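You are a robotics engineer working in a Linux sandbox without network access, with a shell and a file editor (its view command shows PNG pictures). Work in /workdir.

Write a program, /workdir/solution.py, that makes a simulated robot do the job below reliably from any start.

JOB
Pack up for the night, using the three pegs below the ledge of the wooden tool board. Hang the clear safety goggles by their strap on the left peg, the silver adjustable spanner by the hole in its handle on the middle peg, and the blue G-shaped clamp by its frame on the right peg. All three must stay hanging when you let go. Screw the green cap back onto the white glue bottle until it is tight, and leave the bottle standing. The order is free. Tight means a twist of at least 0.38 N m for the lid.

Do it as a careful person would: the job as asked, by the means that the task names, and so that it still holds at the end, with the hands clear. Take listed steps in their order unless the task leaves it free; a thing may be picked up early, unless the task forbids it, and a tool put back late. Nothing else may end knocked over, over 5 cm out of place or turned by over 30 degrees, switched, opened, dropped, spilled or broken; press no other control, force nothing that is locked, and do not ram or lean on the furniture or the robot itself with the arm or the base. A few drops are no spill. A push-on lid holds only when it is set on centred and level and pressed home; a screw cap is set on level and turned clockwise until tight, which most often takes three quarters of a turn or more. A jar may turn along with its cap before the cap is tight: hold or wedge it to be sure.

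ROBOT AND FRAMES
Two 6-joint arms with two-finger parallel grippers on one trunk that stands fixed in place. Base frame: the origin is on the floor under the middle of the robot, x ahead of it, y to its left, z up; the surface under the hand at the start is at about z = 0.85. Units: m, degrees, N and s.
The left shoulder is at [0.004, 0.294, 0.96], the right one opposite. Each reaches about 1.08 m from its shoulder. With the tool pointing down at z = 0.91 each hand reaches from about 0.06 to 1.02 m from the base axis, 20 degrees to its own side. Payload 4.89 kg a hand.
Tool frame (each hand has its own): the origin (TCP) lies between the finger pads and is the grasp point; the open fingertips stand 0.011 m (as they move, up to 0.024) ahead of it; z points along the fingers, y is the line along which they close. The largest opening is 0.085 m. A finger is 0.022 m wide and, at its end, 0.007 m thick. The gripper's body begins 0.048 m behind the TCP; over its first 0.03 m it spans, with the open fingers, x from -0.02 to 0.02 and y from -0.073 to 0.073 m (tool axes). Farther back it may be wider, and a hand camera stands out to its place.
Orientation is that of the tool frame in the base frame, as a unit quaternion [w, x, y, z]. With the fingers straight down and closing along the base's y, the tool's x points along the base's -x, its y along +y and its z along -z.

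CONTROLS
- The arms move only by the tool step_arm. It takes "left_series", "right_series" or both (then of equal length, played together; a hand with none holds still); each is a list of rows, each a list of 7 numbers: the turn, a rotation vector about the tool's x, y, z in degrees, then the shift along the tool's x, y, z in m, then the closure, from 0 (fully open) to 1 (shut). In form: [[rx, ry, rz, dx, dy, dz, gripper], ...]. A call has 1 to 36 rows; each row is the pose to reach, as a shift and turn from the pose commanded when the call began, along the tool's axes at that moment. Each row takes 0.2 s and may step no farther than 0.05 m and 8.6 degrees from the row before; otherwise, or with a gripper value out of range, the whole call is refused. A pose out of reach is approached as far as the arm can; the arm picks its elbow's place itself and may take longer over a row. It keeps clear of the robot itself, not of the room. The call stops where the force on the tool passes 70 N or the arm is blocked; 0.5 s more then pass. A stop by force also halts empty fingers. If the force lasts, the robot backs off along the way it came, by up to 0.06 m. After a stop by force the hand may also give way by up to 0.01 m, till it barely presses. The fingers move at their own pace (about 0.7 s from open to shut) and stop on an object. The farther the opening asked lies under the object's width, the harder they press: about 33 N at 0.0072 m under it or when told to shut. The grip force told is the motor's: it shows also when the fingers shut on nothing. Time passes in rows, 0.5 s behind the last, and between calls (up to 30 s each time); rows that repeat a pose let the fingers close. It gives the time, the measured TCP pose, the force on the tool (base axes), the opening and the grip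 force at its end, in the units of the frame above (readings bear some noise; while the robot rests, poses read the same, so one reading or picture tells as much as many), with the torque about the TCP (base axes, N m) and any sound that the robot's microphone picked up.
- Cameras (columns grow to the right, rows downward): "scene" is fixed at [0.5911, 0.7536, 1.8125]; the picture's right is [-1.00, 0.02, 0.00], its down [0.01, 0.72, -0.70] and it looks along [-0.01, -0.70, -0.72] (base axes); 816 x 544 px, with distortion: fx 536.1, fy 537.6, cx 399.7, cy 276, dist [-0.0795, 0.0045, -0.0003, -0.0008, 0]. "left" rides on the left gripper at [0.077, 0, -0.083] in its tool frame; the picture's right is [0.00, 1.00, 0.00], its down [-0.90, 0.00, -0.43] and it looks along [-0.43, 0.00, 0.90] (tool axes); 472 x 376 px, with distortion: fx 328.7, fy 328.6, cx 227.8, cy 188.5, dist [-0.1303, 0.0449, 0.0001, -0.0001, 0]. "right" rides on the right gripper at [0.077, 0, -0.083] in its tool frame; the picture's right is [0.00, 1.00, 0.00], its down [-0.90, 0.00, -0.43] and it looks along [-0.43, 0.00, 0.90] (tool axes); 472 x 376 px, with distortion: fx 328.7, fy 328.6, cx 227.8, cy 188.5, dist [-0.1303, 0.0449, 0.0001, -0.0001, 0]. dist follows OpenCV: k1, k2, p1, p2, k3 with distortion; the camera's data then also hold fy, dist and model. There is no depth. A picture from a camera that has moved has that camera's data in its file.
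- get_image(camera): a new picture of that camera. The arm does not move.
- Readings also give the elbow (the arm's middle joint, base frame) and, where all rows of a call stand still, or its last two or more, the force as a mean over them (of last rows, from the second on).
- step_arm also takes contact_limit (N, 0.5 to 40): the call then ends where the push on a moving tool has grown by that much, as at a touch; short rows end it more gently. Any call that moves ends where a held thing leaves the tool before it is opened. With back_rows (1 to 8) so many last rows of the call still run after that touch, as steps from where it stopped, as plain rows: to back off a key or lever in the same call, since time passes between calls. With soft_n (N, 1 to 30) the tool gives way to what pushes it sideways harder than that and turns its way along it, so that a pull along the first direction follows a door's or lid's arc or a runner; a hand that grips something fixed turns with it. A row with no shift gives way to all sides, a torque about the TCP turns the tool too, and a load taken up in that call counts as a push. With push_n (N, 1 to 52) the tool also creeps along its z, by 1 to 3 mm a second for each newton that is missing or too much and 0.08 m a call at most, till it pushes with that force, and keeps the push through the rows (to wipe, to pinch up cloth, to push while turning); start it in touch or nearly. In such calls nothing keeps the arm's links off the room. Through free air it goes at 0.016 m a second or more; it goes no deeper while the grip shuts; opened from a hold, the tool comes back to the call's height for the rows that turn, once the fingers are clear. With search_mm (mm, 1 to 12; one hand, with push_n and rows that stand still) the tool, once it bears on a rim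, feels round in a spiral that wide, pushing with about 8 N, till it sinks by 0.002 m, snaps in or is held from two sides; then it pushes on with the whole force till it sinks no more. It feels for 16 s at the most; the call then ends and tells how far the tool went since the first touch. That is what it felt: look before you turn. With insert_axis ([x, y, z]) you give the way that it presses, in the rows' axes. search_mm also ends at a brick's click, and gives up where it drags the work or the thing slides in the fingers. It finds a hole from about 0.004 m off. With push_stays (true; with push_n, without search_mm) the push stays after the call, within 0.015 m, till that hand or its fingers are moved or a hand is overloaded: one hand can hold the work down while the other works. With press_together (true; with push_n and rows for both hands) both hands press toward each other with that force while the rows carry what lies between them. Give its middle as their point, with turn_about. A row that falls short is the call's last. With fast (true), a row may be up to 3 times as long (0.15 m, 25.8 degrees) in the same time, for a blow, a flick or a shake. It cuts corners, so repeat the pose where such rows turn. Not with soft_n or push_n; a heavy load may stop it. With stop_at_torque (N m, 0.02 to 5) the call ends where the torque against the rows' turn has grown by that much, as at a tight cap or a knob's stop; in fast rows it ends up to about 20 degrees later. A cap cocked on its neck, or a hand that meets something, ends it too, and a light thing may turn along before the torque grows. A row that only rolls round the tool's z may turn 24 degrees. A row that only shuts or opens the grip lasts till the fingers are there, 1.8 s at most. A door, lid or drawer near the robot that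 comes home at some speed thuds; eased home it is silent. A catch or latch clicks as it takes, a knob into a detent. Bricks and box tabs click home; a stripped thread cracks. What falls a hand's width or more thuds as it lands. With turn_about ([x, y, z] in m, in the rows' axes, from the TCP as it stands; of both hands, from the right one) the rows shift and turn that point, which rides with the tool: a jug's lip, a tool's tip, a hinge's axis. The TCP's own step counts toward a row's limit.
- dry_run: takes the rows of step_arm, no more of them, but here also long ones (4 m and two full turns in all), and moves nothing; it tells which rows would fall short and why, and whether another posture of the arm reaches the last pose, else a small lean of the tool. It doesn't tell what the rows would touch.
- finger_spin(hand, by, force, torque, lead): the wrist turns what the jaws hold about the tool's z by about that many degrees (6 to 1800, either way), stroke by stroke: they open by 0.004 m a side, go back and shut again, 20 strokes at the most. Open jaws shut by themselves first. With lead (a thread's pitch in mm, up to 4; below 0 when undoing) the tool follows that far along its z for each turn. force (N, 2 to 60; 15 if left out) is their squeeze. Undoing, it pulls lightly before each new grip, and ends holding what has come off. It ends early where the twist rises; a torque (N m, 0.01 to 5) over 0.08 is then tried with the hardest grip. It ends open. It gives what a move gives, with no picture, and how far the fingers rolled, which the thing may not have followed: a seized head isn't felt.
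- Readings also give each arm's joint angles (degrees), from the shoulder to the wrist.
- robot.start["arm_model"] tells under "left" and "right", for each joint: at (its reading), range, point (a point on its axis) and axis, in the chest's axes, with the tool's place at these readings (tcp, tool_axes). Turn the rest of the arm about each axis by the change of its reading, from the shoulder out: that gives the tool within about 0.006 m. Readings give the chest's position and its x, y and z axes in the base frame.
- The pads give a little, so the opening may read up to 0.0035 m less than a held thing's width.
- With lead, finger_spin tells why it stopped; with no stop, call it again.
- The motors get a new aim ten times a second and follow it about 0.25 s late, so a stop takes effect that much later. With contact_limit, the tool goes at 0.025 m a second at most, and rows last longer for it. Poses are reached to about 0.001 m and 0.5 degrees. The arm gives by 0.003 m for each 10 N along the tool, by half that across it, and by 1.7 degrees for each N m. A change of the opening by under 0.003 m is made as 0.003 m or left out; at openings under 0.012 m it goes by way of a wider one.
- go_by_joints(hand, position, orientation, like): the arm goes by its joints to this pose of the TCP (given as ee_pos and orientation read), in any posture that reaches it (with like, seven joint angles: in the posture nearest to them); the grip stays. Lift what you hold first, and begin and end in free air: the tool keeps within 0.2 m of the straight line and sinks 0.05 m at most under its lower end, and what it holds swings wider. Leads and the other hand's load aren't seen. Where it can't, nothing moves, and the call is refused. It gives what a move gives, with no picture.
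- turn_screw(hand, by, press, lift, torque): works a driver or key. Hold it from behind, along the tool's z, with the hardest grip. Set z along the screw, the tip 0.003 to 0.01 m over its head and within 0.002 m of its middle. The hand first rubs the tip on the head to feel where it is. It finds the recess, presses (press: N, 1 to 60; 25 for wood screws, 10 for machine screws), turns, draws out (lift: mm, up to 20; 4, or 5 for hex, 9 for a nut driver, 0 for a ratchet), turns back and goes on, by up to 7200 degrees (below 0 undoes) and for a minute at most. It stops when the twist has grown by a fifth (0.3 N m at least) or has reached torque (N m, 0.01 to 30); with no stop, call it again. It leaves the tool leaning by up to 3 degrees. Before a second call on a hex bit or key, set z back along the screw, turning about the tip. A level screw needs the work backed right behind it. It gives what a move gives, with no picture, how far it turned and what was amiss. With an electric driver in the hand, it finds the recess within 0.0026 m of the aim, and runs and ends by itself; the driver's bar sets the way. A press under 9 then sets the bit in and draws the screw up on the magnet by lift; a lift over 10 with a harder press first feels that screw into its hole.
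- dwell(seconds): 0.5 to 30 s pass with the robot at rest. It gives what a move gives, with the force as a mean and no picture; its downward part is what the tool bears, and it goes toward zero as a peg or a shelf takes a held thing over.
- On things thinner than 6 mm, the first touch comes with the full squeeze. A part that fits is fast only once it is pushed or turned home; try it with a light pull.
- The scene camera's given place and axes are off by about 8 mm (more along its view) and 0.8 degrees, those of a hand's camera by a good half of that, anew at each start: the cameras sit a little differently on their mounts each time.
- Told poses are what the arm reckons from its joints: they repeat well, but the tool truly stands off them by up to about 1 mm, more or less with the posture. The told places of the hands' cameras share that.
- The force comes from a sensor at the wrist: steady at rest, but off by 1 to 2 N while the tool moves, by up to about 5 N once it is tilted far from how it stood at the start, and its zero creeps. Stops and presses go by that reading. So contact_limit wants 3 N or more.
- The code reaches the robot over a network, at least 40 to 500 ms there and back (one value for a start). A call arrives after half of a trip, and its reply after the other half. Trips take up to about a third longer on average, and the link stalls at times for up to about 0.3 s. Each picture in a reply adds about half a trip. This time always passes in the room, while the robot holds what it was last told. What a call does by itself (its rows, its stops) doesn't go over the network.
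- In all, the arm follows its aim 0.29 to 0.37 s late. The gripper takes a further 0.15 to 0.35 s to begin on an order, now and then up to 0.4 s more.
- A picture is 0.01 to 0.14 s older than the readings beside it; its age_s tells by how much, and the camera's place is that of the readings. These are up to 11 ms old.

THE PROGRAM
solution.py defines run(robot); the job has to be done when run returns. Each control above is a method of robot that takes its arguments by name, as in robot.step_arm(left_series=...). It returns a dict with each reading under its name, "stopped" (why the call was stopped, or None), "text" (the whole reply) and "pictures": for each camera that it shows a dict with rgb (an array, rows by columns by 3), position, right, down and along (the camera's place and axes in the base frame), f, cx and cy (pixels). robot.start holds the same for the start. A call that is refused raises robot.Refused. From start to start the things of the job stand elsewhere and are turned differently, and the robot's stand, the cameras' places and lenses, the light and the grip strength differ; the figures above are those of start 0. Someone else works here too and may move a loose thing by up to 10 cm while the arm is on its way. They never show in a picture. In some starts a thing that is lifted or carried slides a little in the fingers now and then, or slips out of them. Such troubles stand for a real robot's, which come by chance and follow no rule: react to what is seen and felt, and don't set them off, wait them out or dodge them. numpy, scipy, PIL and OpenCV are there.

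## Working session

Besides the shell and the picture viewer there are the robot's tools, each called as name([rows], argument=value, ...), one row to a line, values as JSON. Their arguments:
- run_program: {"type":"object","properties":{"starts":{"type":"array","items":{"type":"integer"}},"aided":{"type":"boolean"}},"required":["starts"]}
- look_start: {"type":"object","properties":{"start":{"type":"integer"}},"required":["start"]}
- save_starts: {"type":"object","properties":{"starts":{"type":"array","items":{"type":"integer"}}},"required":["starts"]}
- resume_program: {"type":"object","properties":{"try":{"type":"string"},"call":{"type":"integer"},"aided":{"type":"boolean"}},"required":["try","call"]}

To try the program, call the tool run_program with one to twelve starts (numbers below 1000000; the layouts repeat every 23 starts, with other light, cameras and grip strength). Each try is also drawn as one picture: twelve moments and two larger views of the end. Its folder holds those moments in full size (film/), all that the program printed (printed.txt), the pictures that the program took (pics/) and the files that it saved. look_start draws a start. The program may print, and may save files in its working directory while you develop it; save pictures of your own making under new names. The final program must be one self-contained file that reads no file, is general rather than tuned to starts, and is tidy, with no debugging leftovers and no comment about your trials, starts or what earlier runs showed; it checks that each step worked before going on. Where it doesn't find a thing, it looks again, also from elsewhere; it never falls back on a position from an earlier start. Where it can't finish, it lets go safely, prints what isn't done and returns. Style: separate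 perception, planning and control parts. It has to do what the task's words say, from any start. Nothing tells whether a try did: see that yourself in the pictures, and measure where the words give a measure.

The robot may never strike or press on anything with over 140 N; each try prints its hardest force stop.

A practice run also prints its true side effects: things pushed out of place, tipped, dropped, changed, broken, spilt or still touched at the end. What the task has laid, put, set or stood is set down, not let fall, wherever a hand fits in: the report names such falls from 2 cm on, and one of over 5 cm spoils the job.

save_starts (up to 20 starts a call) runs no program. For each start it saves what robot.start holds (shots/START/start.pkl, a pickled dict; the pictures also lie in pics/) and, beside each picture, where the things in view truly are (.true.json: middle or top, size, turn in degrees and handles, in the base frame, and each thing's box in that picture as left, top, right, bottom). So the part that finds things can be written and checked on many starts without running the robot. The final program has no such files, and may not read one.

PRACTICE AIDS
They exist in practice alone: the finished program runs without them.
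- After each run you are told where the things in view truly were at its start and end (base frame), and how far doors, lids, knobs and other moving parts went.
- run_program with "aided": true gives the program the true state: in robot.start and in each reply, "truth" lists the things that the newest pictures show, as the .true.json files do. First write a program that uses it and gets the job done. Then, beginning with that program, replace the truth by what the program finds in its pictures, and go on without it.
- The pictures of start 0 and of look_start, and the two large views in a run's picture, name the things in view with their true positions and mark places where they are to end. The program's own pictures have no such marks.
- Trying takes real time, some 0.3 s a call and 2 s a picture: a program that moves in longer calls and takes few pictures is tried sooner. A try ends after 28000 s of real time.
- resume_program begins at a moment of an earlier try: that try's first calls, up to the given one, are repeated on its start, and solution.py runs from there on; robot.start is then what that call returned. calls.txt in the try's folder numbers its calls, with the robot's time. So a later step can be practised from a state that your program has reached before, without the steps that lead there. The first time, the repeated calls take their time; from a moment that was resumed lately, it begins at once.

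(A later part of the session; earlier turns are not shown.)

run_program(starts=[130,267,238,233,227,239,277,230,265,225,247,269], aided=true)

```text
start 130: the program ran to its end; ended at 406 s after 211 calls; force stops 0; side effects: none; picture: runs/021_start130/film.png
truly, at the start (base frame, m): g clamp middle [0.356, -0.391, 0.863], turned 106.0 degrees; right peg top [0.96, -0.25, 1.229], turned -90.0 degrees; adjustable spanner middle [0.348, -0.026, 0.858], turned 43.0 degrees; middle peg top [0.96, 0.0, 1.229], turned -90.0 degrees; safety goggles middle [0.324, 0.248, 0.887], turned -70.0 degrees; left peg top [0.96, 0.25, 1.229], turned -90.0 degrees; glue bottle middle [0.43, -0.21, 0.934], turned -90.0 degrees; lid middle [0.28, -0.2, 0.858], turned -90.0 degrees
truly, at the end (base frame, m): g clamp middle [0.958, -0.256, 1.154], turned -95.0 degrees; right peg top [0.96, -0.25, 1.229], turned -90.0 degrees; adjustable spanner middle [0.947, 0.001, 1.132], turned 163.0 degrees; middle peg top [0.96, 0.0, 1.229], turned -90.0 degrees; safety goggles middle [0.949, 0.252, 1.152], turned -86.0 degrees; left peg top [0.96, 0.25, 1.229], turned -90.0 degrees; glue bottle middle [0.43, -0.21, 0.934], turned -90.0 degrees; lid middle [0.43, -0.21, 1.014], turned -27.0 degrees; drill feed lever middle [0.674, 0.672, 1.376], turned to -0.0 degrees (shut 0.0, open 100.0); oak rail middle [0.52, -0.45, 0.865], turned -97.0 degrees; drill guard middle [0.602, 0.752, 1.189], turned to 0.0 degrees (shut 0.0, open 100.0); drill quill middle [0.65, 0.75, 1.284], slid to -0.0 (shut 0.0, open 0.06); drill chuck middle [0.65, 0.75, 1.192], turned to 0.0 degrees (shut 0.0, open 360.0); glue brush middle [0.62, -0.43, 0.857], turned -90.0 degrees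; glue pot middle [0.7, -0.39, 0.873], turned -90.0 degrees; walnut board middle [0.55, -0.19, 0.861], turned -82.0 degrees
truly, parts that move: right dowel slides from 0 (shut) to 14 (open) mm: 0 at the start, 0 to 0 on the way, 0 at the end; left dowel slides from 0 (shut) to 14 (open) mm: 0 at the start, 0 to 0 on the way, 0 at the end; drill feed lever turns from 0 (shut) to 100 (open) degrees: -0 at the start, -0 to -0 on the way, -0 at the end; drill guard turns from 0 (shut) to 100 (open) degrees: 0 at the start, 0 to 0 on the way, 0 at the end; drill chuck turns from 0 (shut) to 360 (open) degrees: 0 at the start, 0 to 0 on the way, 0 at the end; drill quill slides from 0 (shut) to 60 (open) mm: -0 at the start, -0 to -0 on the way, -0 at the end; middle bench drawer slides from 0 (shut) to 360 (open) mm: 0 at the start, 0 to 0 on the way, 0 at the end
Done.

start 267: the program ran to its end; ended at 579 s after 281 calls; force stops 0; side effects: none; picture: runs/021_start267/film.png
truly, at the start (base frame, m): g clamp middle [0.398, -0.405, 0.863], turned -20.0 degrees; adjustable spanner middle [0.43, -0.02, 0.858], turned -90.0 degrees; safety goggles middle [0.349, 0.249, 0.887], turned 40.0 degrees; glue bottle middle [0.356, -0.033, 0.934], turned 3.0 degrees; lid middle [0.33, -0.15, 0.858], turned -90.0 degrees
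truly, at the end (base frame, m): g clamp middle [1.012, -0.205, 1.154], turned -89.0 degrees; adjustable spanner middle [0.997, 0.05, 1.132], turned -151.0 degrees; middle peg top [1.01, 0.05, 1.229], turned -90.0 degrees; safety goggles middle [0.995, 0.301, 1.151], turned -96.0 degrees; glue bottle middle [0.353, -0.032, 0.934], turned 0.0 degrees; oak rail middle [0.57, -0.4, 0.865], turned -97.0 degrees; dowelled rail middle [0.62, 0.43, 0.87], turned -90.0 degrees; glue brush middle [0.67, -0.38, 0.857], turned -90.0 degrees; drill stop button middle [0.635, 0.784, 1.325], slid to -0.0 (shut 0.0, open 0.004); drill feed lever middle [0.724, 0.722, 1.376], turned to -0.0 degrees (shut 0.0, open 100.0); wood shaving middle [0.54, -0.6, 0.852], turned -128.0 degrees; drill guard middle [0.652, 0.802, 1.189], turned to 0.0 degrees (shut 0.0, open 100.0); lid middle [0.353, -0.032, 1.014], turned -163.0 degrees
truly, parts that move: right dowel slides from 0 (shut) to 14 (open) mm: 0 at the start, 0 to 0 on the way, 0 at the end; left dowel slides from 0 (shut) to 14 (open) mm: 0 at the start, 0 to 0 on the way, 0 at the end; drill feed lever turns from 0 (shut) to 100 (open) degrees: -0 at the start, -0 to -0 on the way, -0 at the end; drill stop button slides from 0 (shut) to 4 (open) mm: -0 at the start, -0 to -0 on the way, -0 at the end; drill guard turns from 0 (shut) to 100 (open) degrees: 0 at the start, 0 to 0 on the way, 0 at the end; drill chuck turns from 0 (shut) to 360 (open) degrees: 0 at the start, 0 to 0 on the way, 0 at the end; middle bench drawer slides from 0 (shut) to 360 (open) mm: 0 at the start, 0 to 0 on the way, 0 at the end; drill quill slides from 0 (shut) to 60 (open) mm: -0 at the start, -0 to -0 on the way, -0 at the end
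c235 t484 v65 SETBACK the cap would not go over the neck
Done.

start 238: the program ran to its end; ended at 527 s after 223 calls; force stops 0; side effects: none; picture: runs/021_start238/film.png
truly, at the start (base frame, m): g clamp middle [0.408, -0.422, 0.863], turned 91.0 degrees; right peg top [1.01, -0.3, 1.229], turned -90.0 degrees; adjustable spanner middle [0.447, -0.134, 0.858], turned -112.0 degrees; middle peg top [1.01, -0.05, 1.229], turned -90.0 degrees; safety goggles middle [0.364, 0.188, 0.887], turned 5.0 degrees; left peg top [1.01, 0.2, 1.229], turned -90.0 degrees; glue bottle middle [0.325, -0.168, 0.934], turned -176.0 degrees; lid middle [0.33, -0.25, 0.858], turned -90.0 degrees
truly, at the end (base frame, m): g clamp middle [1.006, -0.305, 1.154], turned -96.0 degrees; right peg top [1.01, -0.3, 1.229], turned -90.0 degrees; adjustable spanner middle [0.999, -0.048, 1.132], turned 134.0 degrees; middle peg top [1.01, -0.05, 1.229], turned -90.0 degrees; safety goggles middle [1.004, 0.199, 1.151], turned -97.0 degrees; left peg top [1.01, 0.2, 1.229], turned -90.0 degrees; glue bottle middle [0.349, -0.13, 0.934], turned -180.0 degrees; drill guard middle [0.652, 0.702, 1.189], turned to 0.0 degrees (shut 0.0, open 100.0); drill feed lever middle [0.724, 0.622, 1.376], turned to -0.0 degrees (shut 0.0, open 100.0); drill chuck middle [0.7, 0.7, 1.192], turned to 0.0 degrees (shut 0.0, open 360.0); drill quill middle [0.7, 0.7, 1.284], slid to -0.0 (shut 0.0, open 0.06); dowelled rail middle [0.62, 0.33, 0.87], turned -90.0 degrees; oak rail middle [0.57, -0.5, 0.865], turned -97.0 degrees; walnut offcut middle [0.38, 0.52, 0.862], turned -90.0 degrees; walnut block middle [0.48, 0.58, 0.867], turned -96.0 degrees; ash offcut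 middle [0.315, 0.49, 0.862], turned -60.0 degrees
truly, parts that move: right dowel slides from 0 (shut) to 14 (open) mm: 0 at the start, 0 to 0 on the way, 0 at the end; left dowel slides from 0 (shut) to 14 (open) mm: 0 at the start, 0 to 0 on the way, 0 at the end; drill guard turns from 0 (shut) to 100 (open) degrees: 0 at the start, 0 to 0 on the way, 0 at the end; drill feed lever turns from 0 (shut) to 100 (open) degrees: -0 at the start, -0 to -0 on the way, -0 at the end; drill chuck turns from 0 (shut) to 360 (open) degrees: 0 at the start, 0 to 0 on the way, 0 at the end; drill quill slides from 0 (shut) to 60 (open) mm: -0 at the start, -0 to -0 on the way, -0 at the end; middle bench drawer slides from 0 (shut) to 360 (open) mm: 0 at the start, 0 to 0 on the way, 0 at the end
Done.

start 233: the program ran to its end; ended at 557 s after 236 calls; force stops 0; side effects: none; picture: runs/021_start233/film.png
truly, at the start (base frame, m): g clamp middle [0.385, -0.311, 0.863], turned 135.0 degrees; right peg top [1.06, -0.2, 1.229], turned -90.0 degrees; adjustable spanner middle [0.436, 0.027, 0.858], turned -3.0 degrees; middle peg top [1.06, 0.05, 1.229], turned -90.0 degrees; safety goggles middle [0.392, 0.319, 0.887], turned 81.0 degrees; left peg top [1.06, 0.3, 1.229], turned -90.0 degrees; glue bottle middle [0.416, -0.063, 0.934], turned 151.0 degrees; lid middle [0.38, -0.15, 0.858], turned -90.0 degrees
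truly, at the end (base frame, m): g clamp middle [1.059, -0.206, 1.154], turned -97.0 degrees; right peg top [1.06, -0.2, 1.229], turned -90.0 degrees; adjustable spanner middle [1.049, 0.051, 1.132], turned -178.0 degrees; middle peg top [1.06, 0.05, 1.229], turned -90.0 degrees; safety goggles middle [1.052, 0.301, 1.151], turned -102.0 degrees; left peg top [1.06, 0.3, 1.229], turned -90.0 degrees; glue bottle middle [0.468, -0.083, 0.934], turned 149.0 degrees; lid middle [0.468, -0.083, 1.014], turned -133.0 degrees; oak rail middle [0.62, -0.4, 0.865], turned -97.0 degrees; dowelled rail middle [0.67, 0.43, 0.87], turned -90.0 degrees; ash offcut middle [0.365, 0.59, 0.862], turned -60.0 degrees; walnut offcut middle [0.43, 0.62, 0.862], turned -90.0 degrees; drill stop button middle [0.685, 0.784, 1.325], slid to -0.0 (shut 0.0, open 0.004); glue brush middle [0.72, -0.38, 0.857], turned -90.0 degrees
truly, parts that move: right dowel slides from 0 (shut) to 14 (open) mm: 0 at the start, 0 to 0 on the way, 0 at the end; drill stop button slides from 0 (shut) to 4 (open) mm: -0 at the start, -0 to -0 on the way, -0 at the end; drill feed lever turns from 0 (shut) to 100 (open) degrees: -0 at the start, -0 to -0 on the way, -0 at the end; drill guard turns from 0 (shut) to 100 (open) degrees: 0 at the start, 0 to 0 on the way, 0 at the end; drill chuck turns from 0 (shut) to 360 (open) degrees: 0 at the start, 0 to 0 on the way, 0 at the end; drill quill slides from 0 (shut) to 60 (open) mm: -0 at the start, -0 to -0 on the way, -0 at the end; right bench drawer slides from 0 (shut) to 360 (open) mm: 0 at the start, 0 to 0 on the way, 0 at the end
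Done.

start 227: the program ran to its end; ended at 487 s after 208 calls; force stops 0; side effects: none; picture: runs/021_start227/film.png
truly, at the start (base frame, m): g clamp middle [0.388, -0.282, 0.863], turned -163.0 degrees; right peg top [1.06, -0.2, 1.229], turned -90.0 degrees; adjustable spanner middle [0.453, 0.034, 0.858], turned 1.0 degrees; middle peg top [1.06, 0.05, 1.229], turned -90.0 degrees; safety goggles middle [0.417, 0.253, 0.887], turned 87.0 degrees; left peg top [1.06, 0.3, 1.229], turned -90.0 degrees; glue bottle middle [0.497, -0.099, 0.934], turned 40.0 degrees
truly, at the end (base frame, m): g clamp middle [1.058, -0.206, 1.154], turned -100.0 degrees; right peg top [1.06, -0.2, 1.229], turned -90.0 degrees; adjustable spanner middle [1.048, 0.05, 1.132], turned -160.0 degrees; middle peg top [1.06, 0.05, 1.229], turned -90.0 degrees; safety goggles middle [1.051, 0.3, 1.151], turned -98.0 degrees; left peg top [1.06, 0.3, 1.229], turned -90.0 degrees; glue bottle middle [0.496, -0.099, 0.934], turned 40.0 degrees; lid middle [0.496, -0.099, 1.014], turned -122.0 degrees; oak rail middle [0.62, -0.4, 0.865], turned -97.0 degrees; dowelled rail middle [0.67, 0.43, 0.87], turned -90.0 degrees; ash offcut middle [0.365, 0.59, 0.862], turned -60.0 degrees; walnut offcut middle [0.43, 0.62, 0.862], turned -90.0 degrees; glue brush middle [0.72, -0.38, 0.857], turned -90.0 degrees; wood shaving middle [0.59, -0.6, 0.852], turned -128.0 degrees
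truly, parts that move: right dowel slides from 0 (shut) to 14 (open) mm: 0 at the start, 0 to 0 on the way, 0 at the end; left dowel slides from 0 (shut) to 14 (open) mm: 0 at the start, 0 to 0 on the way, 0 at the end; middle bench drawer slides from 0 (shut) to 360 (open) mm: 0 at the start, 0 to 0 on the way, 0 at the end; left bench drawer slides from 0 (shut) to 360 (open) mm: 0 at the start, 0 to 0 on the way, 0 at the end; drill feed lever turns from 0 (shut) to 100 (open) degrees: -0 at the start, -0 to -0 on the way, -0 at the end; drill guard turns from 0 (shut) to 100 (open) degrees: 0 at the start, 0 to 0 on the way, 0 at the end; drill chuck turns from 0 (shut) to 360 (open) degrees: 0 at the start, 0 to 0 on the way, 0 at the end
Done.

start 239: the program ran to its end; ended at 521 s after 238 calls; force stops 0; side effects: none; picture: runs/021_start239/film.png
truly, at the start (base frame, m): g clamp middle [0.345, -0.437, 0.863], turned -86.0 degrees; right peg top [1.01, -0.3, 1.229], turned -90.0 degrees; adjustable spanner middle [0.396, -0.067, 0.858], turned -143.0 degrees; middle peg top [1.01, -0.05, 1.229], turned -90.0 degrees; safety goggles middle [0.38, 0.195, 0.887], turned -26.0 degrees; left peg top [1.01, 0.2, 1.229], turned -90.0 degrees; glue bottle middle [0.48, -0.26, 0.934], turned -90.0 degrees
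truly, at the end (base frame, m): g clamp middle [1.009, -0.306, 1.154], turned -103.0 degrees; right peg top [1.01, -0.3, 1.229], turned -90.0 degrees; adjustable spanner middle [0.999, -0.048, 1.132], turned 145.0 degrees; middle peg top [1.01, -0.05, 1.229], turned -90.0 degrees; safety goggles middle [0.998, 0.198, 1.151], turned -78.0 degrees; left peg top [1.01, 0.2, 1.229], turned -90.0 degrees; glue bottle middle [0.48, -0.261, 0.934], turned -90.0 degrees; lid middle [0.48, -0.261, 1.014], turned -37.0 degrees; drill guard middle [0.652, 0.702, 1.189], turned to 0.0 degrees (shut 0.0, open 100.0); drill feed lever middle [0.724, 0.622, 1.376], turned to -0.0 degrees (shut 0.0, open 100.0); drill quill middle [0.7, 0.7, 1.284], slid to -0.0 (shut 0.0, open 0.06); drill chuck middle [0.7, 0.7, 1.192], turned to 0.0 degrees (shut 0.0, open 360.0); oak rail middle [0.57, -0.5, 0.865], turned -97.0 degrees; dowelled rail middle [0.62, 0.33, 0.87], turned -90.0 degrees; walnut offcut middle [0.38, 0.52, 0.862], turned -90.0 degrees; walnut block middle [0.48, 0.58, 0.867], turned -96.0 degrees
truly, parts that move: right dowel slides from 0 (shut) to 14 (open) mm: 0 at the start, 0 to 0 on the way, 0 at the end; left dowel slides from 0 (shut) to 14 (open) mm: 0 at the start, 0 to 0 on the way, 0 at the end; drill guard turns from 0 (shut) to 100 (open) degrees: 0 at the start, 0 to 0 on the way, 0 at the end; drill feed lever turns from 0 (shut) to 100 (open) degrees: -0 at the start, -0 to -0 on the way, -0 at the end; drill chuck turns from 0 (shut) to 360 (open) degrees: 0 at the start, 0 to 0 on the way, 0 at the end; drill quill slides from 0 (shut) to 60 (open) mm: -0 at the start, -0 to -0 on the way, -0 at the end
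Done.

start 277: the program ran to its end; ended at 405 s after 199 calls; force stops 0; side effects: none; picture: runs/021_start277/film.png
truly, at the start (base frame, m): g clamp middle [0.417, -0.41, 0.863], turned 171.0 degrees; right peg top [1.01, -0.2, 1.229], turned -90.0 degrees; adjustable spanner middle [0.43, -0.02, 0.858], turned -90.0 degrees; middle peg top [1.01, 0.05, 1.229], turned -90.0 degrees; safety goggles middle [0.351, 0.278, 0.887], turned 47.0 degrees; left peg top [1.01, 0.3, 1.229], turned -90.0 degrees; glue bottle middle [0.476, -0.211, 0.934], turned -93.0 degrees
truly, at the end (base frame, m): g clamp middle [1.004, -0.206, 1.154], turned -98.0 degrees; right peg top [1.01, -0.2, 1.229], turned -90.0 degrees; adjustable spanner middle [0.998, 0.051, 1.132], turned -176.0 degrees; middle peg top [1.01, 0.05, 1.229], turned -90.0 degrees; safety goggles middle [1.001, 0.301, 1.151], turned -102.0 degrees; glue bottle middle [0.479, -0.211, 0.934], turned -89.0 degrees; lid middle [0.479, -0.211, 1.014], turned -39.0 degrees; oak rail middle [0.57, -0.4, 0.865], turned -97.0 degrees; glue brush middle [0.67, -0.38, 0.857], turned -90.0 degrees; drill feed lever middle [0.724, 0.722, 1.376], turned to -0.0 degrees (shut 0.0, open 100.0); wood shaving middle [0.54, -0.6, 0.852], turned -128.0 degrees; drill guard middle [0.652, 0.802, 1.189], turned to 0.0 degrees (shut 0.0, open 100.0)
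truly, parts that move: right dowel slides from 0 (shut) to 14 (open) mm: 0 at the start, 0 to 0 on the way, 0 at the end; left dowel slides from 0 (shut) to 14 (open) mm: 0 at the start, 0 to 0 on the way, 0 at the end; drill feed lever turns from 0 (shut) to 100 (open) degrees: -0 at the start, -0 to -0 on the way, -0 at the end; left bench drawer slides from 0 (shut) to 360 (open) mm: 0 at the start, 0 to 0 on the way, 0 at the end; middle bench drawer slides from 0 (shut) to 360 (open) mm: 0 at the start, 0 to 0 on the way, 0 at the end; drill guard turns from 0 (shut) to 100 (open) degrees: 0 at the start, 0 to 0 on the way, 0 at the end
Done.

start 230: the program ran to its end; ended at 451 s after 250 calls; force stops 0; side effects: none; picture: runs/021_start230/film.png
truly, at the start (base frame, m): g clamp middle [0.372, -0.392, 0.863], turned -3.0 degrees; right peg top [1.01, -0.2, 1.229], turned -90.0 degrees; adjustable spanner middle [0.34, -0.013, 0.858], turned -9.0 degrees; middle peg top [1.01, 0.05, 1.229], turned -90.0 degrees; safety goggles middle [0.344, 0.216, 0.887], turned -92.0 degrees; left peg top [1.01, 0.3, 1.229], turned -90.0 degrees; glue bottle middle [0.439, -0.282, 0.934], turned -25.0 degrees
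truly, at the end (base frame, m): g clamp middle [1.006, -0.206, 1.154], turned -106.0 degrees; right peg top [1.01, -0.2, 1.229], turned -90.0 degrees; adjustable spanner middle [1.001, 0.051, 1.131], turned 167.0 degrees; middle peg top [1.01, 0.05, 1.229], turned -90.0 degrees; safety goggles middle [1.005, 0.299, 1.15], turned -90.0 degrees; left peg top [1.01, 0.3, 1.229], turned -90.0 degrees; glue bottle middle [0.44, -0.283, 0.934], turned -25.0 degrees; lid middle [0.44, -0.283, 1.014], turned 83.0 degrees; oak rail middle [0.57, -0.4, 0.865], turned -97.0 degrees; dowelled rail middle [0.62, 0.43, 0.87], turned -90.0 degrees; glue brush middle [0.67, -0.38, 0.857], turned -90.0 degrees; drill feed lever middle [0.724, 0.722, 1.376], turned to -0.0 degrees (shut 0.0, open 100.0); wood shaving middle [0.54, -0.6, 0.852], turned -128.0 degrees; drill guard middle [0.652, 0.802, 1.189], turned to 0.0 degrees (shut 0.0, open 100.0)
truly, parts that move: right dowel slides from 0 (shut) to 14 (open) mm: 0 at the start, 0 to 0 on the way, 0 at the end; left dowel slides from 0 (shut) to 14 (open) mm: 0 at the start, 0 to 0 on the way, 0 at the end; drill feed lever turns from 0 (shut) to 100 (open) degrees: -0 at the start, -0 to -0 on the way, -0 at the end; drill guard turns from 0 (shut) to 100 (open) degrees: 0 at the start, 0 to 0 on the way, 0 at the end; middle bench drawer slides from 0 (shut) to 360 (open) mm: 0 at the start, 0 to 0 on the way, 0 at the end; drill chuck turns from 0 (shut) to 360 (open) degrees: 0 at the start, 0 to 0 on the way, 0 at the end; drill quill slides from 0 (shut) to 60 (open) mm: -0 at the start, -0 to -0 on the way, -0 at the end
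Done.

start 265: the program ran to its end; ended at 611 s after 282 calls; force stops 0; side effects: none; picture: runs/021_start265/film.png
truly, at the start (base frame, m): g clamp middle [0.354, -0.36, 0.863], turned 133.0 degrees; right peg top [1.01, -0.2, 1.229], turned -90.0 degrees; adjustable spanner middle [0.437, 0.009, 0.858], turned -115.0 degrees; middle peg top [1.01, 0.05, 1.229], turned -90.0 degrees; safety goggles middle [0.339, 0.291, 0.887], turned -97.0 degrees; left peg top [1.01, 0.3, 1.229], turned -90.0 degrees; glue bottle middle [0.478, -0.209, 0.934], turned -169.0 degrees; lid middle [0.33, -0.15, 0.858], turned -90.0 degrees
truly, at the end (base frame, m): g clamp middle [1.009, -0.206, 1.154], turned -92.0 degrees; right peg top [1.01, -0.2, 1.229], turned -90.0 degrees; adjustable spanner middle [0.998, 0.052, 1.132], turned 130.0 degrees; middle peg top [1.01, 0.05, 1.229], turned -90.0 degrees; safety goggles middle [1.006, 0.299, 1.15], turned -90.0 degrees; left peg top [1.01, 0.3, 1.229], turned -90.0 degrees; glue bottle middle [0.477, -0.209, 0.934], turned -172.0 degrees; lid middle [0.477, -0.209, 1.014], turned 78.0 degrees; oak rail middle [0.57, -0.4, 0.865], turned -97.0 degrees; dowelled rail middle [0.62, 0.43, 0.87], turned -90.0 degrees; glue brush middle [0.67, -0.38, 0.857], turned -90.0 degrees; drill feed lever middle [0.724, 0.722, 1.376], turned to -0.0 degrees (shut 0.0, open 100.0); wood shaving middle [0.54, -0.6, 0.852], turned -128.0 degrees; drill guard middle [0.652, 0.802, 1.189], turned to 0.0 degrees (shut 0.0, open 100.0)
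truly, parts that move: right dowel slides from 0 (shut) to 14 (open) mm: 0 at the start, 0 to 0 on the way, 0 at the end; left dowel slides from 0 (shut) to 14 (open) mm: 0 at the start, 0 to 0 on the way, 0 at the end; drill feed lever turns from 0 (shut) to 100 (open) degrees: -0 at the start, -0 to -0 on the way, -0 at the end; drill guard turns from 0 (shut) to 100 (open) degrees: 0 at the start, 0 to 0 on the way, 0 at the end; drill chuck turns from 0 (shut) to 360 (open) degrees: 0 at the start, 0 to 0 on the way, 0 at the end; drill quill slides from 0 (shut) to 60 (open) mm: -0 at the start, -0 to -0 on the way, -0 at the end; right bench drawer slides from 0 (shut) to 360 (open) mm: 0 at the start, 0 to 0 on the way, 0 at the end
c99 t233 v33 SETBACK the spanner has slipped in the fingers
c121 t275 v39 SETBACK the spanner has slipped in the fingers
c142 t313 v45 SETBACK the spanner has slipped in the fingers
Done.

start 225: the program ran to its end; ended at 458 s after 216 calls; force stops 0; side effects: none; picture: runs/021_start225/film.png
truly, at the start (base frame, m): g clamp middle [0.351, -0.459, 0.863], turned -48.0 degrees; right peg top [1.01, -0.3, 1.229], turned -90.0 degrees; adjustable spanner middle [0.408, -0.088, 0.858], turned 36.0 degrees; middle peg top [1.01, -0.05, 1.229], turned -90.0 degrees; safety goggles middle [0.338, 0.156, 0.887], turned -174.0 degrees; left peg top [1.01, 0.2, 1.229], turned -90.0 degrees; glue bottle middle [0.428, -0.256, 0.934], turned -106.0 degrees; lid middle [0.33, -0.25, 0.858], turned -90.0 degrees
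truly, at the end (base frame, m): g clamp middle [1.009, -0.306, 1.154], turned -98.0 degrees; right peg top [1.01, -0.3, 1.229], turned -90.0 degrees; adjustable spanner middle [1.001, -0.048, 1.132], turned 138.0 degrees; middle peg top [1.01, -0.05, 1.229], turned -90.0 degrees; safety goggles middle [1.001, 0.2, 1.151], turned -103.0 degrees; left peg top [1.01, 0.2, 1.229], turned -90.0 degrees; glue bottle middle [0.447, -0.256, 0.934], turned -107.0 degrees; lid middle [0.447, -0.256, 1.014], turned -121.0 degrees; drill stop button middle [0.635, 0.684, 1.325], slid to -0.0 (shut 0.0, open 0.004); drill guard middle [0.652, 0.702, 1.189], turned to 0.0 degrees (shut 0.0, open 100.0); drill feed lever middle [0.724, 0.622, 1.376], turned to -0.0 degrees (shut 0.0, open 100.0); drill chuck middle [0.7, 0.7, 1.192], turned to 0.0 degrees (shut 0.0, open 360.0); drill quill middle [0.7, 0.7, 1.284], slid to -0.0 (shut 0.0, open 0.06); oak rail middle [0.57, -0.5, 0.865], turned -97.0 degrees; walnut offcut middle [0.38, 0.52, 0.862], turned -90.0 degrees; walnut block middle [0.48, 0.58, 0.867], turned -96.0 degrees
truly, parts that move: right dowel slides from 0 (shut) to 14 (open) mm: 0 at the start, 0 to 0 on the way, 0 at the end; left dowel slides from 0 (shut) to 14 (open) mm: 0 at the start, 0 to 0 on the way, 0 at the end; drill feed lever turns from 0 (shut) to 100 (open) degrees: -0 at the start, -0 to -0 on the way, -0 at the end; drill chuck turns from 0 (shut) to 360 (open) degrees: 0 at the start, 0 to 0 on the way, 0 at the end; drill quill slides from 0 (shut) to 60 (open) mm: -0 at the start, -0 to -0 on the way, -0 at the end; middle bench drawer slides from 0 (shut) to 360 (open) mm: 0 at the start, 0 to 0 on the way, 0 at the end; left bench drawer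 slides from 0 (shut) to 360 (open) mm: 0 at the start, 0 to 0 on the way, 0 at the end; drill stop button slides from 0 (shut) to 4 (open) mm: -0 at the start, -0 to -0 on the way, -0 at the end
Done.

start 247: the program ran to its end; ended at 403 s after 211 calls; force stops 0; side effects: none; picture: runs/021_start247/film.png
truly, at the start (base frame, m): g clamp middle [0.468, -0.26, 0.863], turned 87.0 degrees; right peg top [1.06, -0.2, 1.229], turned -90.0 degrees; adjustable spanner middle [0.455, 0.0, 0.858], turned -90.0 degrees; middle peg top [1.06, 0.05, 1.229], turned -90.0 degrees; safety goggles middle [0.412, 0.319, 0.887], turned 53.0 degrees; left peg top [1.06, 0.3, 1.229], turned -90.0 degrees; glue bottle middle [0.531, -0.052, 0.934], turned -176.0 degrees; lid middle [0.38, -0.15, 0.858], turned -90.0 degrees
truly, at the end (base frame, m): g clamp middle [1.059, -0.206, 1.154], turned -104.0 degrees; right peg top [1.06, -0.2, 1.229], turned -90.0 degrees; adjustable spanner middle [1.05, 0.052, 1.132], turned 123.0 degrees; middle peg top [1.06, 0.05, 1.229], turned -90.0 degrees; safety goggles middle [1.05, 0.299, 1.151], turned -93.0 degrees; left peg top [1.06, 0.3, 1.229], turned -90.0 degrees; glue bottle middle [0.532, -0.053, 0.934], turned -175.0 degrees; oak rail middle [0.62, -0.4, 0.865], turned -97.0 degrees; dowelled rail middle [0.67, 0.43, 0.87], turned -90.0 degrees; ash offcut middle [0.365, 0.59, 0.862], turned -60.0 degrees; walnut offcut middle [0.43, 0.62, 0.862], turned -90.0 degrees; drill stop button middle [0.685, 0.784, 1.325], slid to -0.0 (shut 0.0, open 0.004); glue brush middle [0.72, -0.38, 0.857], turned -90.0 degrees; wood shaving middle [0.59, -0.6, 0.852], turned -128.0 degrees
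truly, parts that move: right dowel slides from 0 (shut) to 14 (open) mm: 0 at the start, 0 to 0 on the way, 0 at the end; drill stop button slides from 0 (shut) to 4 (open) mm: -0 at the start, -0 to -0 on the way, -0 at the end; drill feed lever turns from 0 (shut) to 100 (open) degrees: -0 at the start, -0 to -0 on the way, -0 at the end; drill quill slides from 0 (shut) to 60 (open) mm: -0 at the start, -0 to -0 on the way, -0 at the end; drill chuck turns from 0 (shut) to 360 (open) degrees: 0 at the start, 0 to 0 on the way, 0 at the end; drill guard turns from 0 (shut) to 100 (open) degrees: 0 at the start, 0 to 0 on the way, 0 at the end
Done.

start 269: the program ran to its end; ended at 708 s after 363 calls; force stops 0; side effects: none; picture: runs/021_start269/film.png
truly, at the start (base frame, m): g clamp middle [0.389, -0.427, 0.863], turned 69.0 degrees; right peg top [1.06, -0.3, 1.229], turned -90.0 degrees; adjustable spanner middle [0.402, -0.123, 0.858], turned 27.0 degrees; middle peg top [1.06, -0.05, 1.229], turned -90.0 degrees; safety goggles middle [0.373, 0.11, 0.887], turned -100.0 degrees; left peg top [1.06, 0.2, 1.229], turned -90.0 degrees; glue bottle middle [0.53, -0.26, 0.934], turned -90.0 degrees
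truly, at the end (base frame, m): g clamp middle [1.06, -0.306, 1.154], turned -92.0 degrees; right peg top [1.06, -0.3, 1.229], turned -90.0 degrees; adjustable spanner middle [1.049, -0.049, 1.132], turned 174.0 degrees; middle peg top [1.06, -0.05, 1.229], turned -90.0 degrees; safety goggles middle [1.062, 0.197, 1.15], turned -90.0 degrees; left peg top [1.06, 0.2, 1.229], turned -90.0 degrees; glue bottle middle [0.529, -0.26, 0.934], turned -86.0 degrees; lid middle [0.529, -0.26, 1.014], turned -38.0 degrees; drill guard middle [0.702, 0.702, 1.189], turned to 0.0 degrees (shut 0.0, open 100.0); left dowel middle [0.67, 0.4, 0.898], slid to 0.0 (shut 0.0, open 0.014); drill feed lever middle [0.774, 0.622, 1.376], turned to -0.0 degrees (shut 0.0, open 100.0); walnut offcut middle [0.43, 0.52, 0.862], turned -90.0 degrees; drill quill middle [0.75, 0.7, 1.284], slid to -0.0 (shut 0.0, open 0.06); drill chuck middle [0.75, 0.7, 1.192], turned to 0.0 degrees (shut 0.0, open 360.0); ash offcut middle [0.365, 0.49, 0.862], turned -60.0 degrees; right dowel middle [0.67, 0.26, 0.898], slid to 0.0 (shut 0.0, open 0.014)
truly, parts that move: right dowel slides from 0 (shut) to 14 (open) mm: 0 at the start, 0 to 0 on the way, 0 at the end; left dowel slides from 0 (shut) to 14 (open) mm: 0 at the start, 0 to 0 on the way, 0 at the end; drill feed lever turns from 0 (shut) to 100 (open) degrees: -0 at the start, -0 to -0 on the way, -0 at the end; drill guard turns from 0 (shut) to 100 (open) degrees: 0 at the start, 0 to 0 on the way, 0 at the end; drill chuck turns from 0 (shut) to 360 (open) degrees: 0 at the start, 0 to 0 on the way, 0 at the end; drill quill slides from 0 (shut) to 60 (open) mm: -0 at the start, -0 to -0 on the way, -0 at the end; left bench drawer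 slides from 0 (shut) to 360 (open) mm: 0 at the start, 0 to 0 on the way, 0 at the end; middle bench drawer slides from 0 (shut) to 360 (open) mm: 0 at the start, 0 to 0 on the way, 0 at the end
c63 t143 v23 SETBACK the goggles has slipped in the fingers
c97 t207 v37 SETBACK the goggles is nowhere to be seen
c131 t272 v51 SETBACK the goggles is nowhere to be seen
c165 t336 v65 SETBACK the goggles is nowhere to be seen
c199 t401 v79 SETBACK the goggles is nowhere to be seen
c233 t464 v93 SETBACK the goggles is nowhere to be seen
Not done: hanging the goggles: the goggles is nowhere to be seen
```

```bash
cd /workdir && python3 dev/summ.py 021 && grep -nE "v2[0-6] " runs/021_start269/log.txt | cut -c1-170 | head -50
```

```text
start130 go5.6 [v22 inh go 1.00 -3,-4,5 r-2,1] low(-1,-0,-33) H1.00/-26 | [v27 still sp 0.63] sp21.5 went30 low(-2,2,-29) H0.86/-35 | [v36 still cl 0.03] cl21.5 low(-1,-0,-38) H0.97/-39 | ca29.6 bo58.8 seat-9 turn253 tw3:0.58
start225 go5.3 [v22 inh go 1.00 0,-2,4 r-3,0] low(-0,0,-34) H1.00/-41 | sp21.6 went31 low(0,-0,-30) H0.85/-35 | cl21.6 low(-1,-1,-38) H0.97/-37 | bo59.7 aside20 ca29.2 bo59.7 seat-9 turn252 tw3:0.54
start227 go4.4 [v22 inh go 1.00 2,-1,3 r-4,-0] low(-0,0,-34) H1.00/-38 | sp21.1 went-6 went30 low(-3,-2,-32) H0.91/-44 | cl21.6 low(-2,-0,-38) H0.98/-37 | ca29.3 bo59.6 seat-10 turn252 tw4:0.61
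start230 go4.3 [v22 inh go 1.00 3,-2,4 r-4,-0] low(-0,-0,-33) H1.00/-35 | sp21.5 [v29 inh sp 1.00 7,-0,0 r-3,-0] went-9 went-4 went7 went-10 went-7 went28 low(-1,0,-28) H0.72/-33 | cl22.2 low(-1,1,-38) H0.96/-35 | ca29.3 bo59.3 seat-9 turn253 tw3:0.57
start233 go5.2 [v22 inh go 1.00 -1,-2,4 r-2,0] low(-1,0,-34) H1.00/-43 | bo58.4 aside44 sp21.2 went30 low(-2,-0,-29) H0.85/-39 | cl21.6 low(-2,-1,-38) H0.97/-39 | bo58.8 aside45 ca29.6 bo58.8 seat-9 turn254 tw3:0.54
start238 go5.2 [v22 inh go 0.95 0,-2,5 r-3,0] low(-0,-0,-33) H1.00/-35 | sp21.2 went30 low(-2,2,-27) H0.85/-34 | cl21.6 low(-3,-0,-38) H0.97/-40 | bo59.2 aside45 ca29.2 bo59.2 seat-3 srch(-3,0,-13) turn252 tw4:0.53
start239 go5.1 [v22 inh go 1.00 -2,-2,4 r-2,0] low(0,-1,-33) H1.00/-30 | sp21.6 went-7 went-6 went-7 went-6 went29 low(-1,1,-27) H0.85/-39 | cl21.6 [v49 inh cl 0.96 4,0,-0 r-2,-1] low(-1,-0,-37) H0.95/-35 | ca29.7 bo59.7 seat-10 turn253 tw3:0.55
start247 go4.3 [v22 inh go 1.00 3,-1,3 r-3,-0] low(-0,0,-33) H1.00/-35 | sp21.6 went-7 went30 low(-3,-1,-30) H0.88/-40 | cl21.6 low(-2,1,-39) H0.97/-41 | ca29.3 bo57.6 seat-9 turn252 tw3:0.55
start265 [v20 still go 0.67] go4.4 [v27 inh go 1.00 2,-2,5 r-4,0] low(-0,-0,-33) H1.00/-35 | sp21.6 <<c99 v33 the spanner has slipped in the fingers>> sp21.6 <<c121 v39 the spanner has slipped in the fingers>> sp21.6 <<c142 v45 the spanner has slipped in the fingers>> sp21.6 [v52 inh sp 1.00 3,-1,0 r-3,0] went30 low(-2,-1,-28) H0.86/-34 | cl21.6 low(-1,-1,-38) H0.97/-37 | ca29.6 bo58.8 seat-10 turn253 tw3:0.54
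start267 go4.4 [v22 inh go 1.00 4,-3,4 r-3,-0] low(-2,-0,-34) H1.00/-28 | bo59.2 aside30 [v33 still sp 0.21] sp21.2 went29 low(-2,-0,-27) H0.90/-39 | cl21.6 [v49 inh cl 0.94 -1,-0,-2 r3,-1] low(-2,-0,-38) H0.99/-41 | bo58.8 aside30 ca29.2 bo58.8 seat-16 <<c235 v65 the cap would not go over the neck>> bo58.8 seat-16 turn253 tw3:0.56
start269 go5.0 [v22 inh go 1.00 8,3,-3 r-1,-1] <<c63 v23 the goggles has slipped in the fingers>> <<c97 v37 the goggles is nowhere to be seen>> <<c131 v51 the goggles is nowhere to be seen>> <<c165 v65 the goggles is nowhere to be seen>> <<c199 v79 the goggles is nowhere to be seen>> <<c233 v93 the goggles is nowhere to be seen>> sp21.2 went30 low(-2,-0,-27) H0.90/-33 | cl21.6 [v107 inh cl 0.97 -1,-0,-1 r4,-1] low(-1,-1,-37) H0.99/-40 | ca29.5 bo58.7 seat-12 turn253 tw2:0.58
start277 go5.2 [v22 inh go 1.00 1,-2,4 r-3,0] low(0,-0,-33) H1.00/-39 | sp21.2 went30 low(-1,0,-29) H0.91/-38 | cl21.6 low(-1,-1,-37) H0.98/-36 | ca29.2 bo58.9 seat-0 srch(1,-0,-10) turn252 tw2:0.56
16:c46 t109 v20 still goggles 1.0000 0.0007 @[0.4432 0.0969 0.8599] -11.4
17:c48 t111 v21 still goggles 1.0000 0.0012 @[0.442  0.0942 0.8599] -13.2
18:c50 t116 v21 touch goggles True [ 0.0004  0.0001 -0.0006]
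19:c52 t118 v21 took goggles 0.0050 27.3000
20:c53 t120 v21    truth safety goggles [ 369.  112.  892. -103.    4.]
21:c54 t123 v21    truth safety goggles [ 368.  113. 1168. -104.   10.]
22:c54 t123 v21 hang goggles left [ 0. -7. -0.] [  2.301   59.0313  41.5124 192.5343  92.2992 127.1494]
23:c55 t127 v21    truth safety goggles [ 885.  231. 1158.  -84.   97.]
24:c57 t128 v22 inhand goggles 1.0000 [ 0.0075  0.003  -0.0031] [ 0.1292 -1.4055 -0.929 ] 0.0029 @[0.8751 0.2278 1.2389] -164.8
25:c58 t130 v22    truth safety goggles [ 999.  201. 1173.  -84.   96.]
26:c59 t130 v23 inhand goggles 1.0000 [ 0.0018  0.0003 -0.0014] [-0.0332  1.5801 -0.1888] 0.0029 @[0.9946 0.2023 1.2517] -157.8
27:c60 t131 v23    truth safety goggles [1008.  199. 1174.  -85.   97.]
28:c61 t137 v23    truth safety goggles [1058.  198. 1168.  -87.   95.]
29:c62 t139 v23    truth safety goggles [1058.  198. 1156.  -87.   95.]
30:c63 t143 v23    truth safety goggles [1062.  202. 1150.  -90.   93.]
31:c63 t143 v23    stopped stopped in row 21 (left hand): the held thing left the tool; the commanded pose is now the measured one
32:c63 t143 v23 SETBACK the goggles has slipped in the fingers
33:c64 t144 v23    truth safety goggles [1062.  197. 1150.  -90.   93.]
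```

```bash
cd /workdir && cat dev/recorder.py; grep -E " v(3[2-4]|39|45) " runs/021_start265/log.txt | cut -c1-170 | head -60
```

```text
import pickle, time
np.set_printoptions(precision=4, suppress=True, linewidth=250)
class Recorder:
    NAMES = ("safety goggles", "adjustable spanner", "g clamp", "glue bottle", "lid")
    def __init__(s, robot):
        s.r = robot; s.start = robot.start; s.Refused = robot.Refused; s.n = 0; s.k = 0; s.t = 0; s.f = open("log.txt", "w"); s.known = {}; s.poses = []; s.t0 = time.time()
        s.see(robot.start)
    def see(s, r):
        s.t = r.get("time_s", s.t)
        for o in r.get("truth") or []:
            if o["name"] in s.NAMES and not (o["name"] == "lid" and o["centre"][0] > 0.85 and o["centre"][2] > 1.0):
                v = np.r_[np.array(o["centre"]) * 1000, o["yaw"], o["tilt"]]
                if o["name"] not in s.known or np.abs(v - s.known[o["name"]]).max() > 2.5:
                    s.known[o["name"]] = v; s.note("   truth", o["name"], v)
    def __getattr__(s, name):
        def call(**kw):
            r = getattr(s.r, name)(**kw); s.n += 1; s.see(r); s.last = r
            if name == "get_image": s.pic = r
            if r.get("stopped") and "changed by as much" not in r["stopped"]: s.note("   stopped", r["stopped"][:150])
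            for k in r:
                if "sound" in k or "heard" in k: s.note("   sound", r[k])
            return r
        return call
    def keep(s, view, arm):
        s.k += 1
        p = dict(s.pic["pictures"][arm.hand]); p["png"] = cv2.imencode(".png", p.pop("rgb"))[1]
        pickle.dump(dict(picture=p, mount=arm.mount, hand=arm.hand, truth=s.pic.get("truth"), gap=arm.gap), open(f"v{s.k:03d}.pkl", "wb"))
    def note(s, *a, T=None, loud=False):
        line = f"c{s.n} t{s.t:.0f} v{s.k} " + " ".join(f"{x:.4f}" if isinstance(x, float) else str(x).replace("array", "").replace("\n", "") for x in a)
        if T is not None:
            line += f" @{T[:3, 3]} {np.degrees(np.arctan2(T[1, 0], T[0, 0])):.1f}"
            s.poses.append((s.k, a[0], a[1], T)); pickle.dump(s.poses, open("poses.pkl", "wb"))
        print(line, file=s.f, flush=True)
        if loud: print(line[:150])
c91 t217 v32 still spanner 0.8163 0.0025 @[0.4757 0.0918 0.8551] 65.9
c93 t220 v33 still spanner 0.9907 0.0008 @[0.4757 0.0924 0.8551] 65.7
c95 t226 v33 touch spanner True [ 0.      0.0005 -0.0015]
c97 t229 v33 took spanner 0.0216 34.7000
c98 t231 v33    truth adjustable spanner [ 438.    9.  887. -114.    1.]
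c99 t233 v33    truth adjustable spanner [ 444.   27.  858. -106.    0.]
c99 t233 v33    stopped stopped in row 5 (left hand): the held thing left the tool; the commanded pose is now the measured one
c99 t233 v33 SETBACK the spanner has slipped in the fingers
c115 t261 v39 still spanner 0.9630 0.0010 @[0.47   0.1157 0.8551] 74.1
c117 t267 v39 touch spanner True [-0.      0.0001 -0.0014]
c119 t270 v39 took spanner 0.0216 34.8000
c120 t272 v39    truth adjustable spanner [ 445.   28.  887. -106.    1.]
c121 t275 v39    truth adjustable spanner [ 449.   59.  858. -120.    0.]
c121 t275 v39    stopped stopped in row 7 (left hand): the held thing left the tool; the commanded pose is now the measured one
c121 t275 v39 SETBACK the spanner has slipped in the fingers
c137 t302 v45 still spanner 1.0000 0.0004 @[0.4952 0.1385 0.8551] 60.8
c139 t308 v45 touch spanner True [ 0.0008  0.0001 -0.0008]
c141 t311 v45 took spanner 0.0216 34.7000
c142 t313 v45    truth adjustable spanner [ 450.   62.  858. -119.    0.]
c142 t313 v45    stopped stopped in row 4 (left hand): the held thing left the tool; the commanded pose is now the measured one
c142 t313 v45 SETBACK the spanner has slipped in the fingers
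```

```bash
cd /workdir && for r in 239 230; do grep -E "thread|miss|went|inhand sp|hang sp" runs/021_start$r/log.txt | cut -c1-150 | sed 's/  */ /g' | head -40; done
```

```text
c89 t230 v28 hang spanner left [-2.9951 0.2094 7.9982] [ 25.2833 74.2733 16.0963 174.9754 111.9172 -169.7189]
c92 t236 v29 inhand spanner 1.0000 [ 0.0015 -0.0007 0. ] [ 0. -0.6381 -0. ] 0.0213 @[ 0.8231 -0.0317 1.2384] 59.3
c94 t238 v30 inhand spanner 1.0000 [-0. -0.0001 -0. ] [-0. 0.4822 0. ] 0.0213 @[ 0.9441 -0.0237 1.2298] 53.2
c96 t240 v31 inhand spanner 0.9444 [ 0.0001 0.0001 -0. ] [ 0. -1.464 0. ] 0.0213 @[ 0.9411 -0.0798 1.2304] 62.9
c96 t240 v31 thread [-0.002 0.0006 0.0001]
c98 t244 v32 miss [ 0.0007 -0.0001]
c99 t246 v32 miss [-0.0005 0.0002]
c101 t249 v32 went True -0.0068 [-0.0004 -0.0004 0.007 ]
c104 t252 v33 inhand spanner 1.0000 [ 0. 0. -0.] [ 0. 1.1097 -0. ] 0.0213 @[ 0.9449 -0.0242 1.2305] 49.2
c106 t254 v34 inhand spanner 1.0000 [ 0.0001 0.0001 -0. ] [ 0. -1.5308 0. ] 0.0213 @[ 0.942 -0.0796 1.2306] 62.7
c106 t254 v34 thread [-0.0027 0.0007 0.0005]
c108 t258 v35 miss [-0.0003 0.0006]
c109 t260 v35 miss [-0.0005 0.0008]
c111 t263 v35 went True -0.0055 [ 0. -0.0002 0.0059]
c114 t267 v36 inhand spanner 1.0000 [0.0004 0.0001 0. ] [ 0. -0.0815 -0. ] 0.0213 @[ 0.9429 -0.0246 1.2305] 56.8
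c116 t268 v37 inhand spanner 1.0000 [ 0.0001 0.0001 -0. ] [ 0. -1.2978 -0. ] 0.0213 @[ 0.9417 -0.0791 1.2302] 63.9
c116 t268 v37 thread [-0.0023 0.0005 0.0007]
c118 t272 v38 miss [0.0004 0.0004]
c119 t274 v38 miss [0.0009 0.0002]
c121 t277 v38 went True -0.0069 [ 0.0001 -0.0002 0.0069]
c124 t280 v39 inhand spanner 1.0000 [ 0.0002 -0.0001 0. ] [-0. -0.3132 -0. ] 0.0213 @[ 0.9428 -0.0244 1.2287] 56.2
c126 t282 v40 inhand spanner 1.0000 [ 0. 0. -0.] [ 0. -0.3657 0. ] 0.0213 @[ 0.943 -0.079 1.2301] 58.7
c126 t282 v40 thread [-0.0026 0.0006 0.0004]
c128 t286 v41 miss [-0.0001 -0.0002]
c128 t286 v41 miss [-0.0001 -0.0002]
c129 t289 v41 went True -0.0057 [-0.0013 -0.0005 0.006 ]
c132 t292 v42 inhand spanner 1.0000 [ 0.0004 -0.0001 0. ] [ 0. -1.3873 0. ] 0.0213 @[ 0.9407 -0.0242 1.2304] 63.1
c134 t294 v43 inhand spanner 1.0000 [ 0. 0. -0.] [ 0. -0.0833 0. ] 0.0213 @[ 0.9428 -0.08 1.2306] 56.5
c134 t294 v43 thread [-0.0019 0.0005 0.0002]
c136 t298 v44 miss [0. 0.0002]
c136 t298 v44 miss [0. 0.0002]
c138 t306 v44 went False 0.0293 [ 0.0003 0.0009 -0.0295]
c86 t179 v28 hang spanner left [ 0. -0. 8.] [ 19.517 60.9824 41.1387 186.826 109.4437 -170.2231]
c90 t188 v29 inhand spanner 1.0000 [ 0.0069 -0.0002 0.0001] [ 0. -3.2967 -0. ] 0.0215 @[0.818 0.0662 1.2362] 79.1
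c90 t188 v29 hang spanner left [ 0. -0. 5.] [ 19.0711 58.8147 42.2649 182.3446 108.5817 -172.1535]
c93 t190 v30 inhand spanner 1.0000 [ 0.0002 -0. -0. ] [ 0. -1.0893 0. ] 0.0215 @[0.8213 0.0671 1.2429] 53.3
c95 t192 v31 inhand spanner 1.0000 [ 0. -0. 0.] [ 0. -0.0213 -0. ] 0.0215 @[0.9427 0.0754 1.2298] 44.6
c97 t193 v32 inhand spanner 1.0000 [ 0.0001 0. -0. ] [ 0. -0.4608 0. ] 0.0215 @[0.9419 0.0198 1.2316] 47.3
c97 t193 v32 thread [-0.0018 0.0002 -0.0008]
c99 t196 v33 miss [-0.0001 0.0008]
c100 t197 v33 miss [ 0.0001 -0.0008]
c102 t199 v33 went True -0.0092 [ 0.0003 -0.0003 0.0089]
c105 t202 v34 inhand spanner 1.0000 [-0. -0. 0.] [-0. 0.153 0. ] 0.0215 @[0.9416 0.0751 1.2316] 45.2
c107 t203 v35 inhand spanner 1.0000 [0.0001 0. 0. ] [-0. -0.3123 -0. ] 0.0215 @[0.9419 0.0198 1.2311] 46.8
c107 t203 v35 thread [-0.002 0.0002 -0.0005]
c109 t206 v36 miss [0.0001 0.0005]
c110 t207 v36 miss [-0.0002 0.0003]
c111 t210 v36 went True -0.0037 [0.0003 0.0003 0.0035]
c114 t212 v37 inhand spanner 1.0000 [-0. -0. 0.] [0. 0.0493 0. ] 0.0215 @[0.9424 0.0748 1.231 ] 45.4
c116 t214 v38 inhand spanner 1.0000 [ 0. 0. -0.] [ 0. -0.1183 0. ] 0.0215 @[0.9425 0.0195 1.231 ] 46.8
c116 t214 v38 thread [-0.0015 0.0006 -0.0006]
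c118 t217 v39 miss [-0.0003 0.0007]
c119 t218 v39 miss [0.0001 0.0003]
c120 t222 v39 went True 0.0073 [ 0.0009 -0.0006 -0.0074]
c123 t226 v40 inhand spanner 1.0000 [-0. -0. -0.] [ 0. 0.2745 -0. ] 0.0215 @[0.9428 0.0758 1.2313] 45.4
c125 t227 v41 inhand spanner 1.0000 [0. 0. 0.] [-0. -0.1997 -0. ] 0.0215 @[0.9424 0.0191 1.2305] 44.1
c125 t227 v41 thread [-0.0005 0.0003 -0.0006]
c127 t230 v42 miss [0.0007 0.0007]
c128 t231 v42 miss [-0.0006 -0.0004]
c130 t233 v42 went True -0.0098 [-0.0012 -0.0006 0.01 ]
c133 t236 v43 inhand spanner 1.0000 [ 0. -0.0001 -0. ] [ 0. 0.2048 -0. ] 0.0215 @[0.9421 0.0756 1.2308] 46.0
c135 t237 v44 inhand spanner 1.0000 [ 0. 0. -0.] [-0. -0.2256 -0. ] 0.0215 @[0.9415 0.0196 1.2314] 46.6
c135 t237 v44 thread [-0.0015 0.0002 -0.0005]
c137 t240 v45 miss [ 0.0005 -0.0003]
c138 t241 v45 miss [-0.0001 0.0009]
c140 t244 v45 went True -0.0070 [0.0003 0.0002 0.0071]
c143 t246 v46 inhand spanner 1.0000 [ 0. -0.0001 0. ] [ 0. -0.0929 0. ] 0.0215 @[0.9417 0.0757 1.2309] 47.0
c145 t248 v47 inhand spanner 1.0000 [ 0. 0. -0.] [0. 0.0757 0. ] 0.0215 @[0.9426 0.0196 1.23 ] 42.4
c145 t248 v47 thread [-0.0004 0.0005 -0.0007]
c147 t250 v48 miss [0.0003 0.0001]
c147 t250 v48 miss [0.0003 0.0001]
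c149 t258 v48 went True 0.0282 [-0.0001 -0.0003 -0.0283]
```

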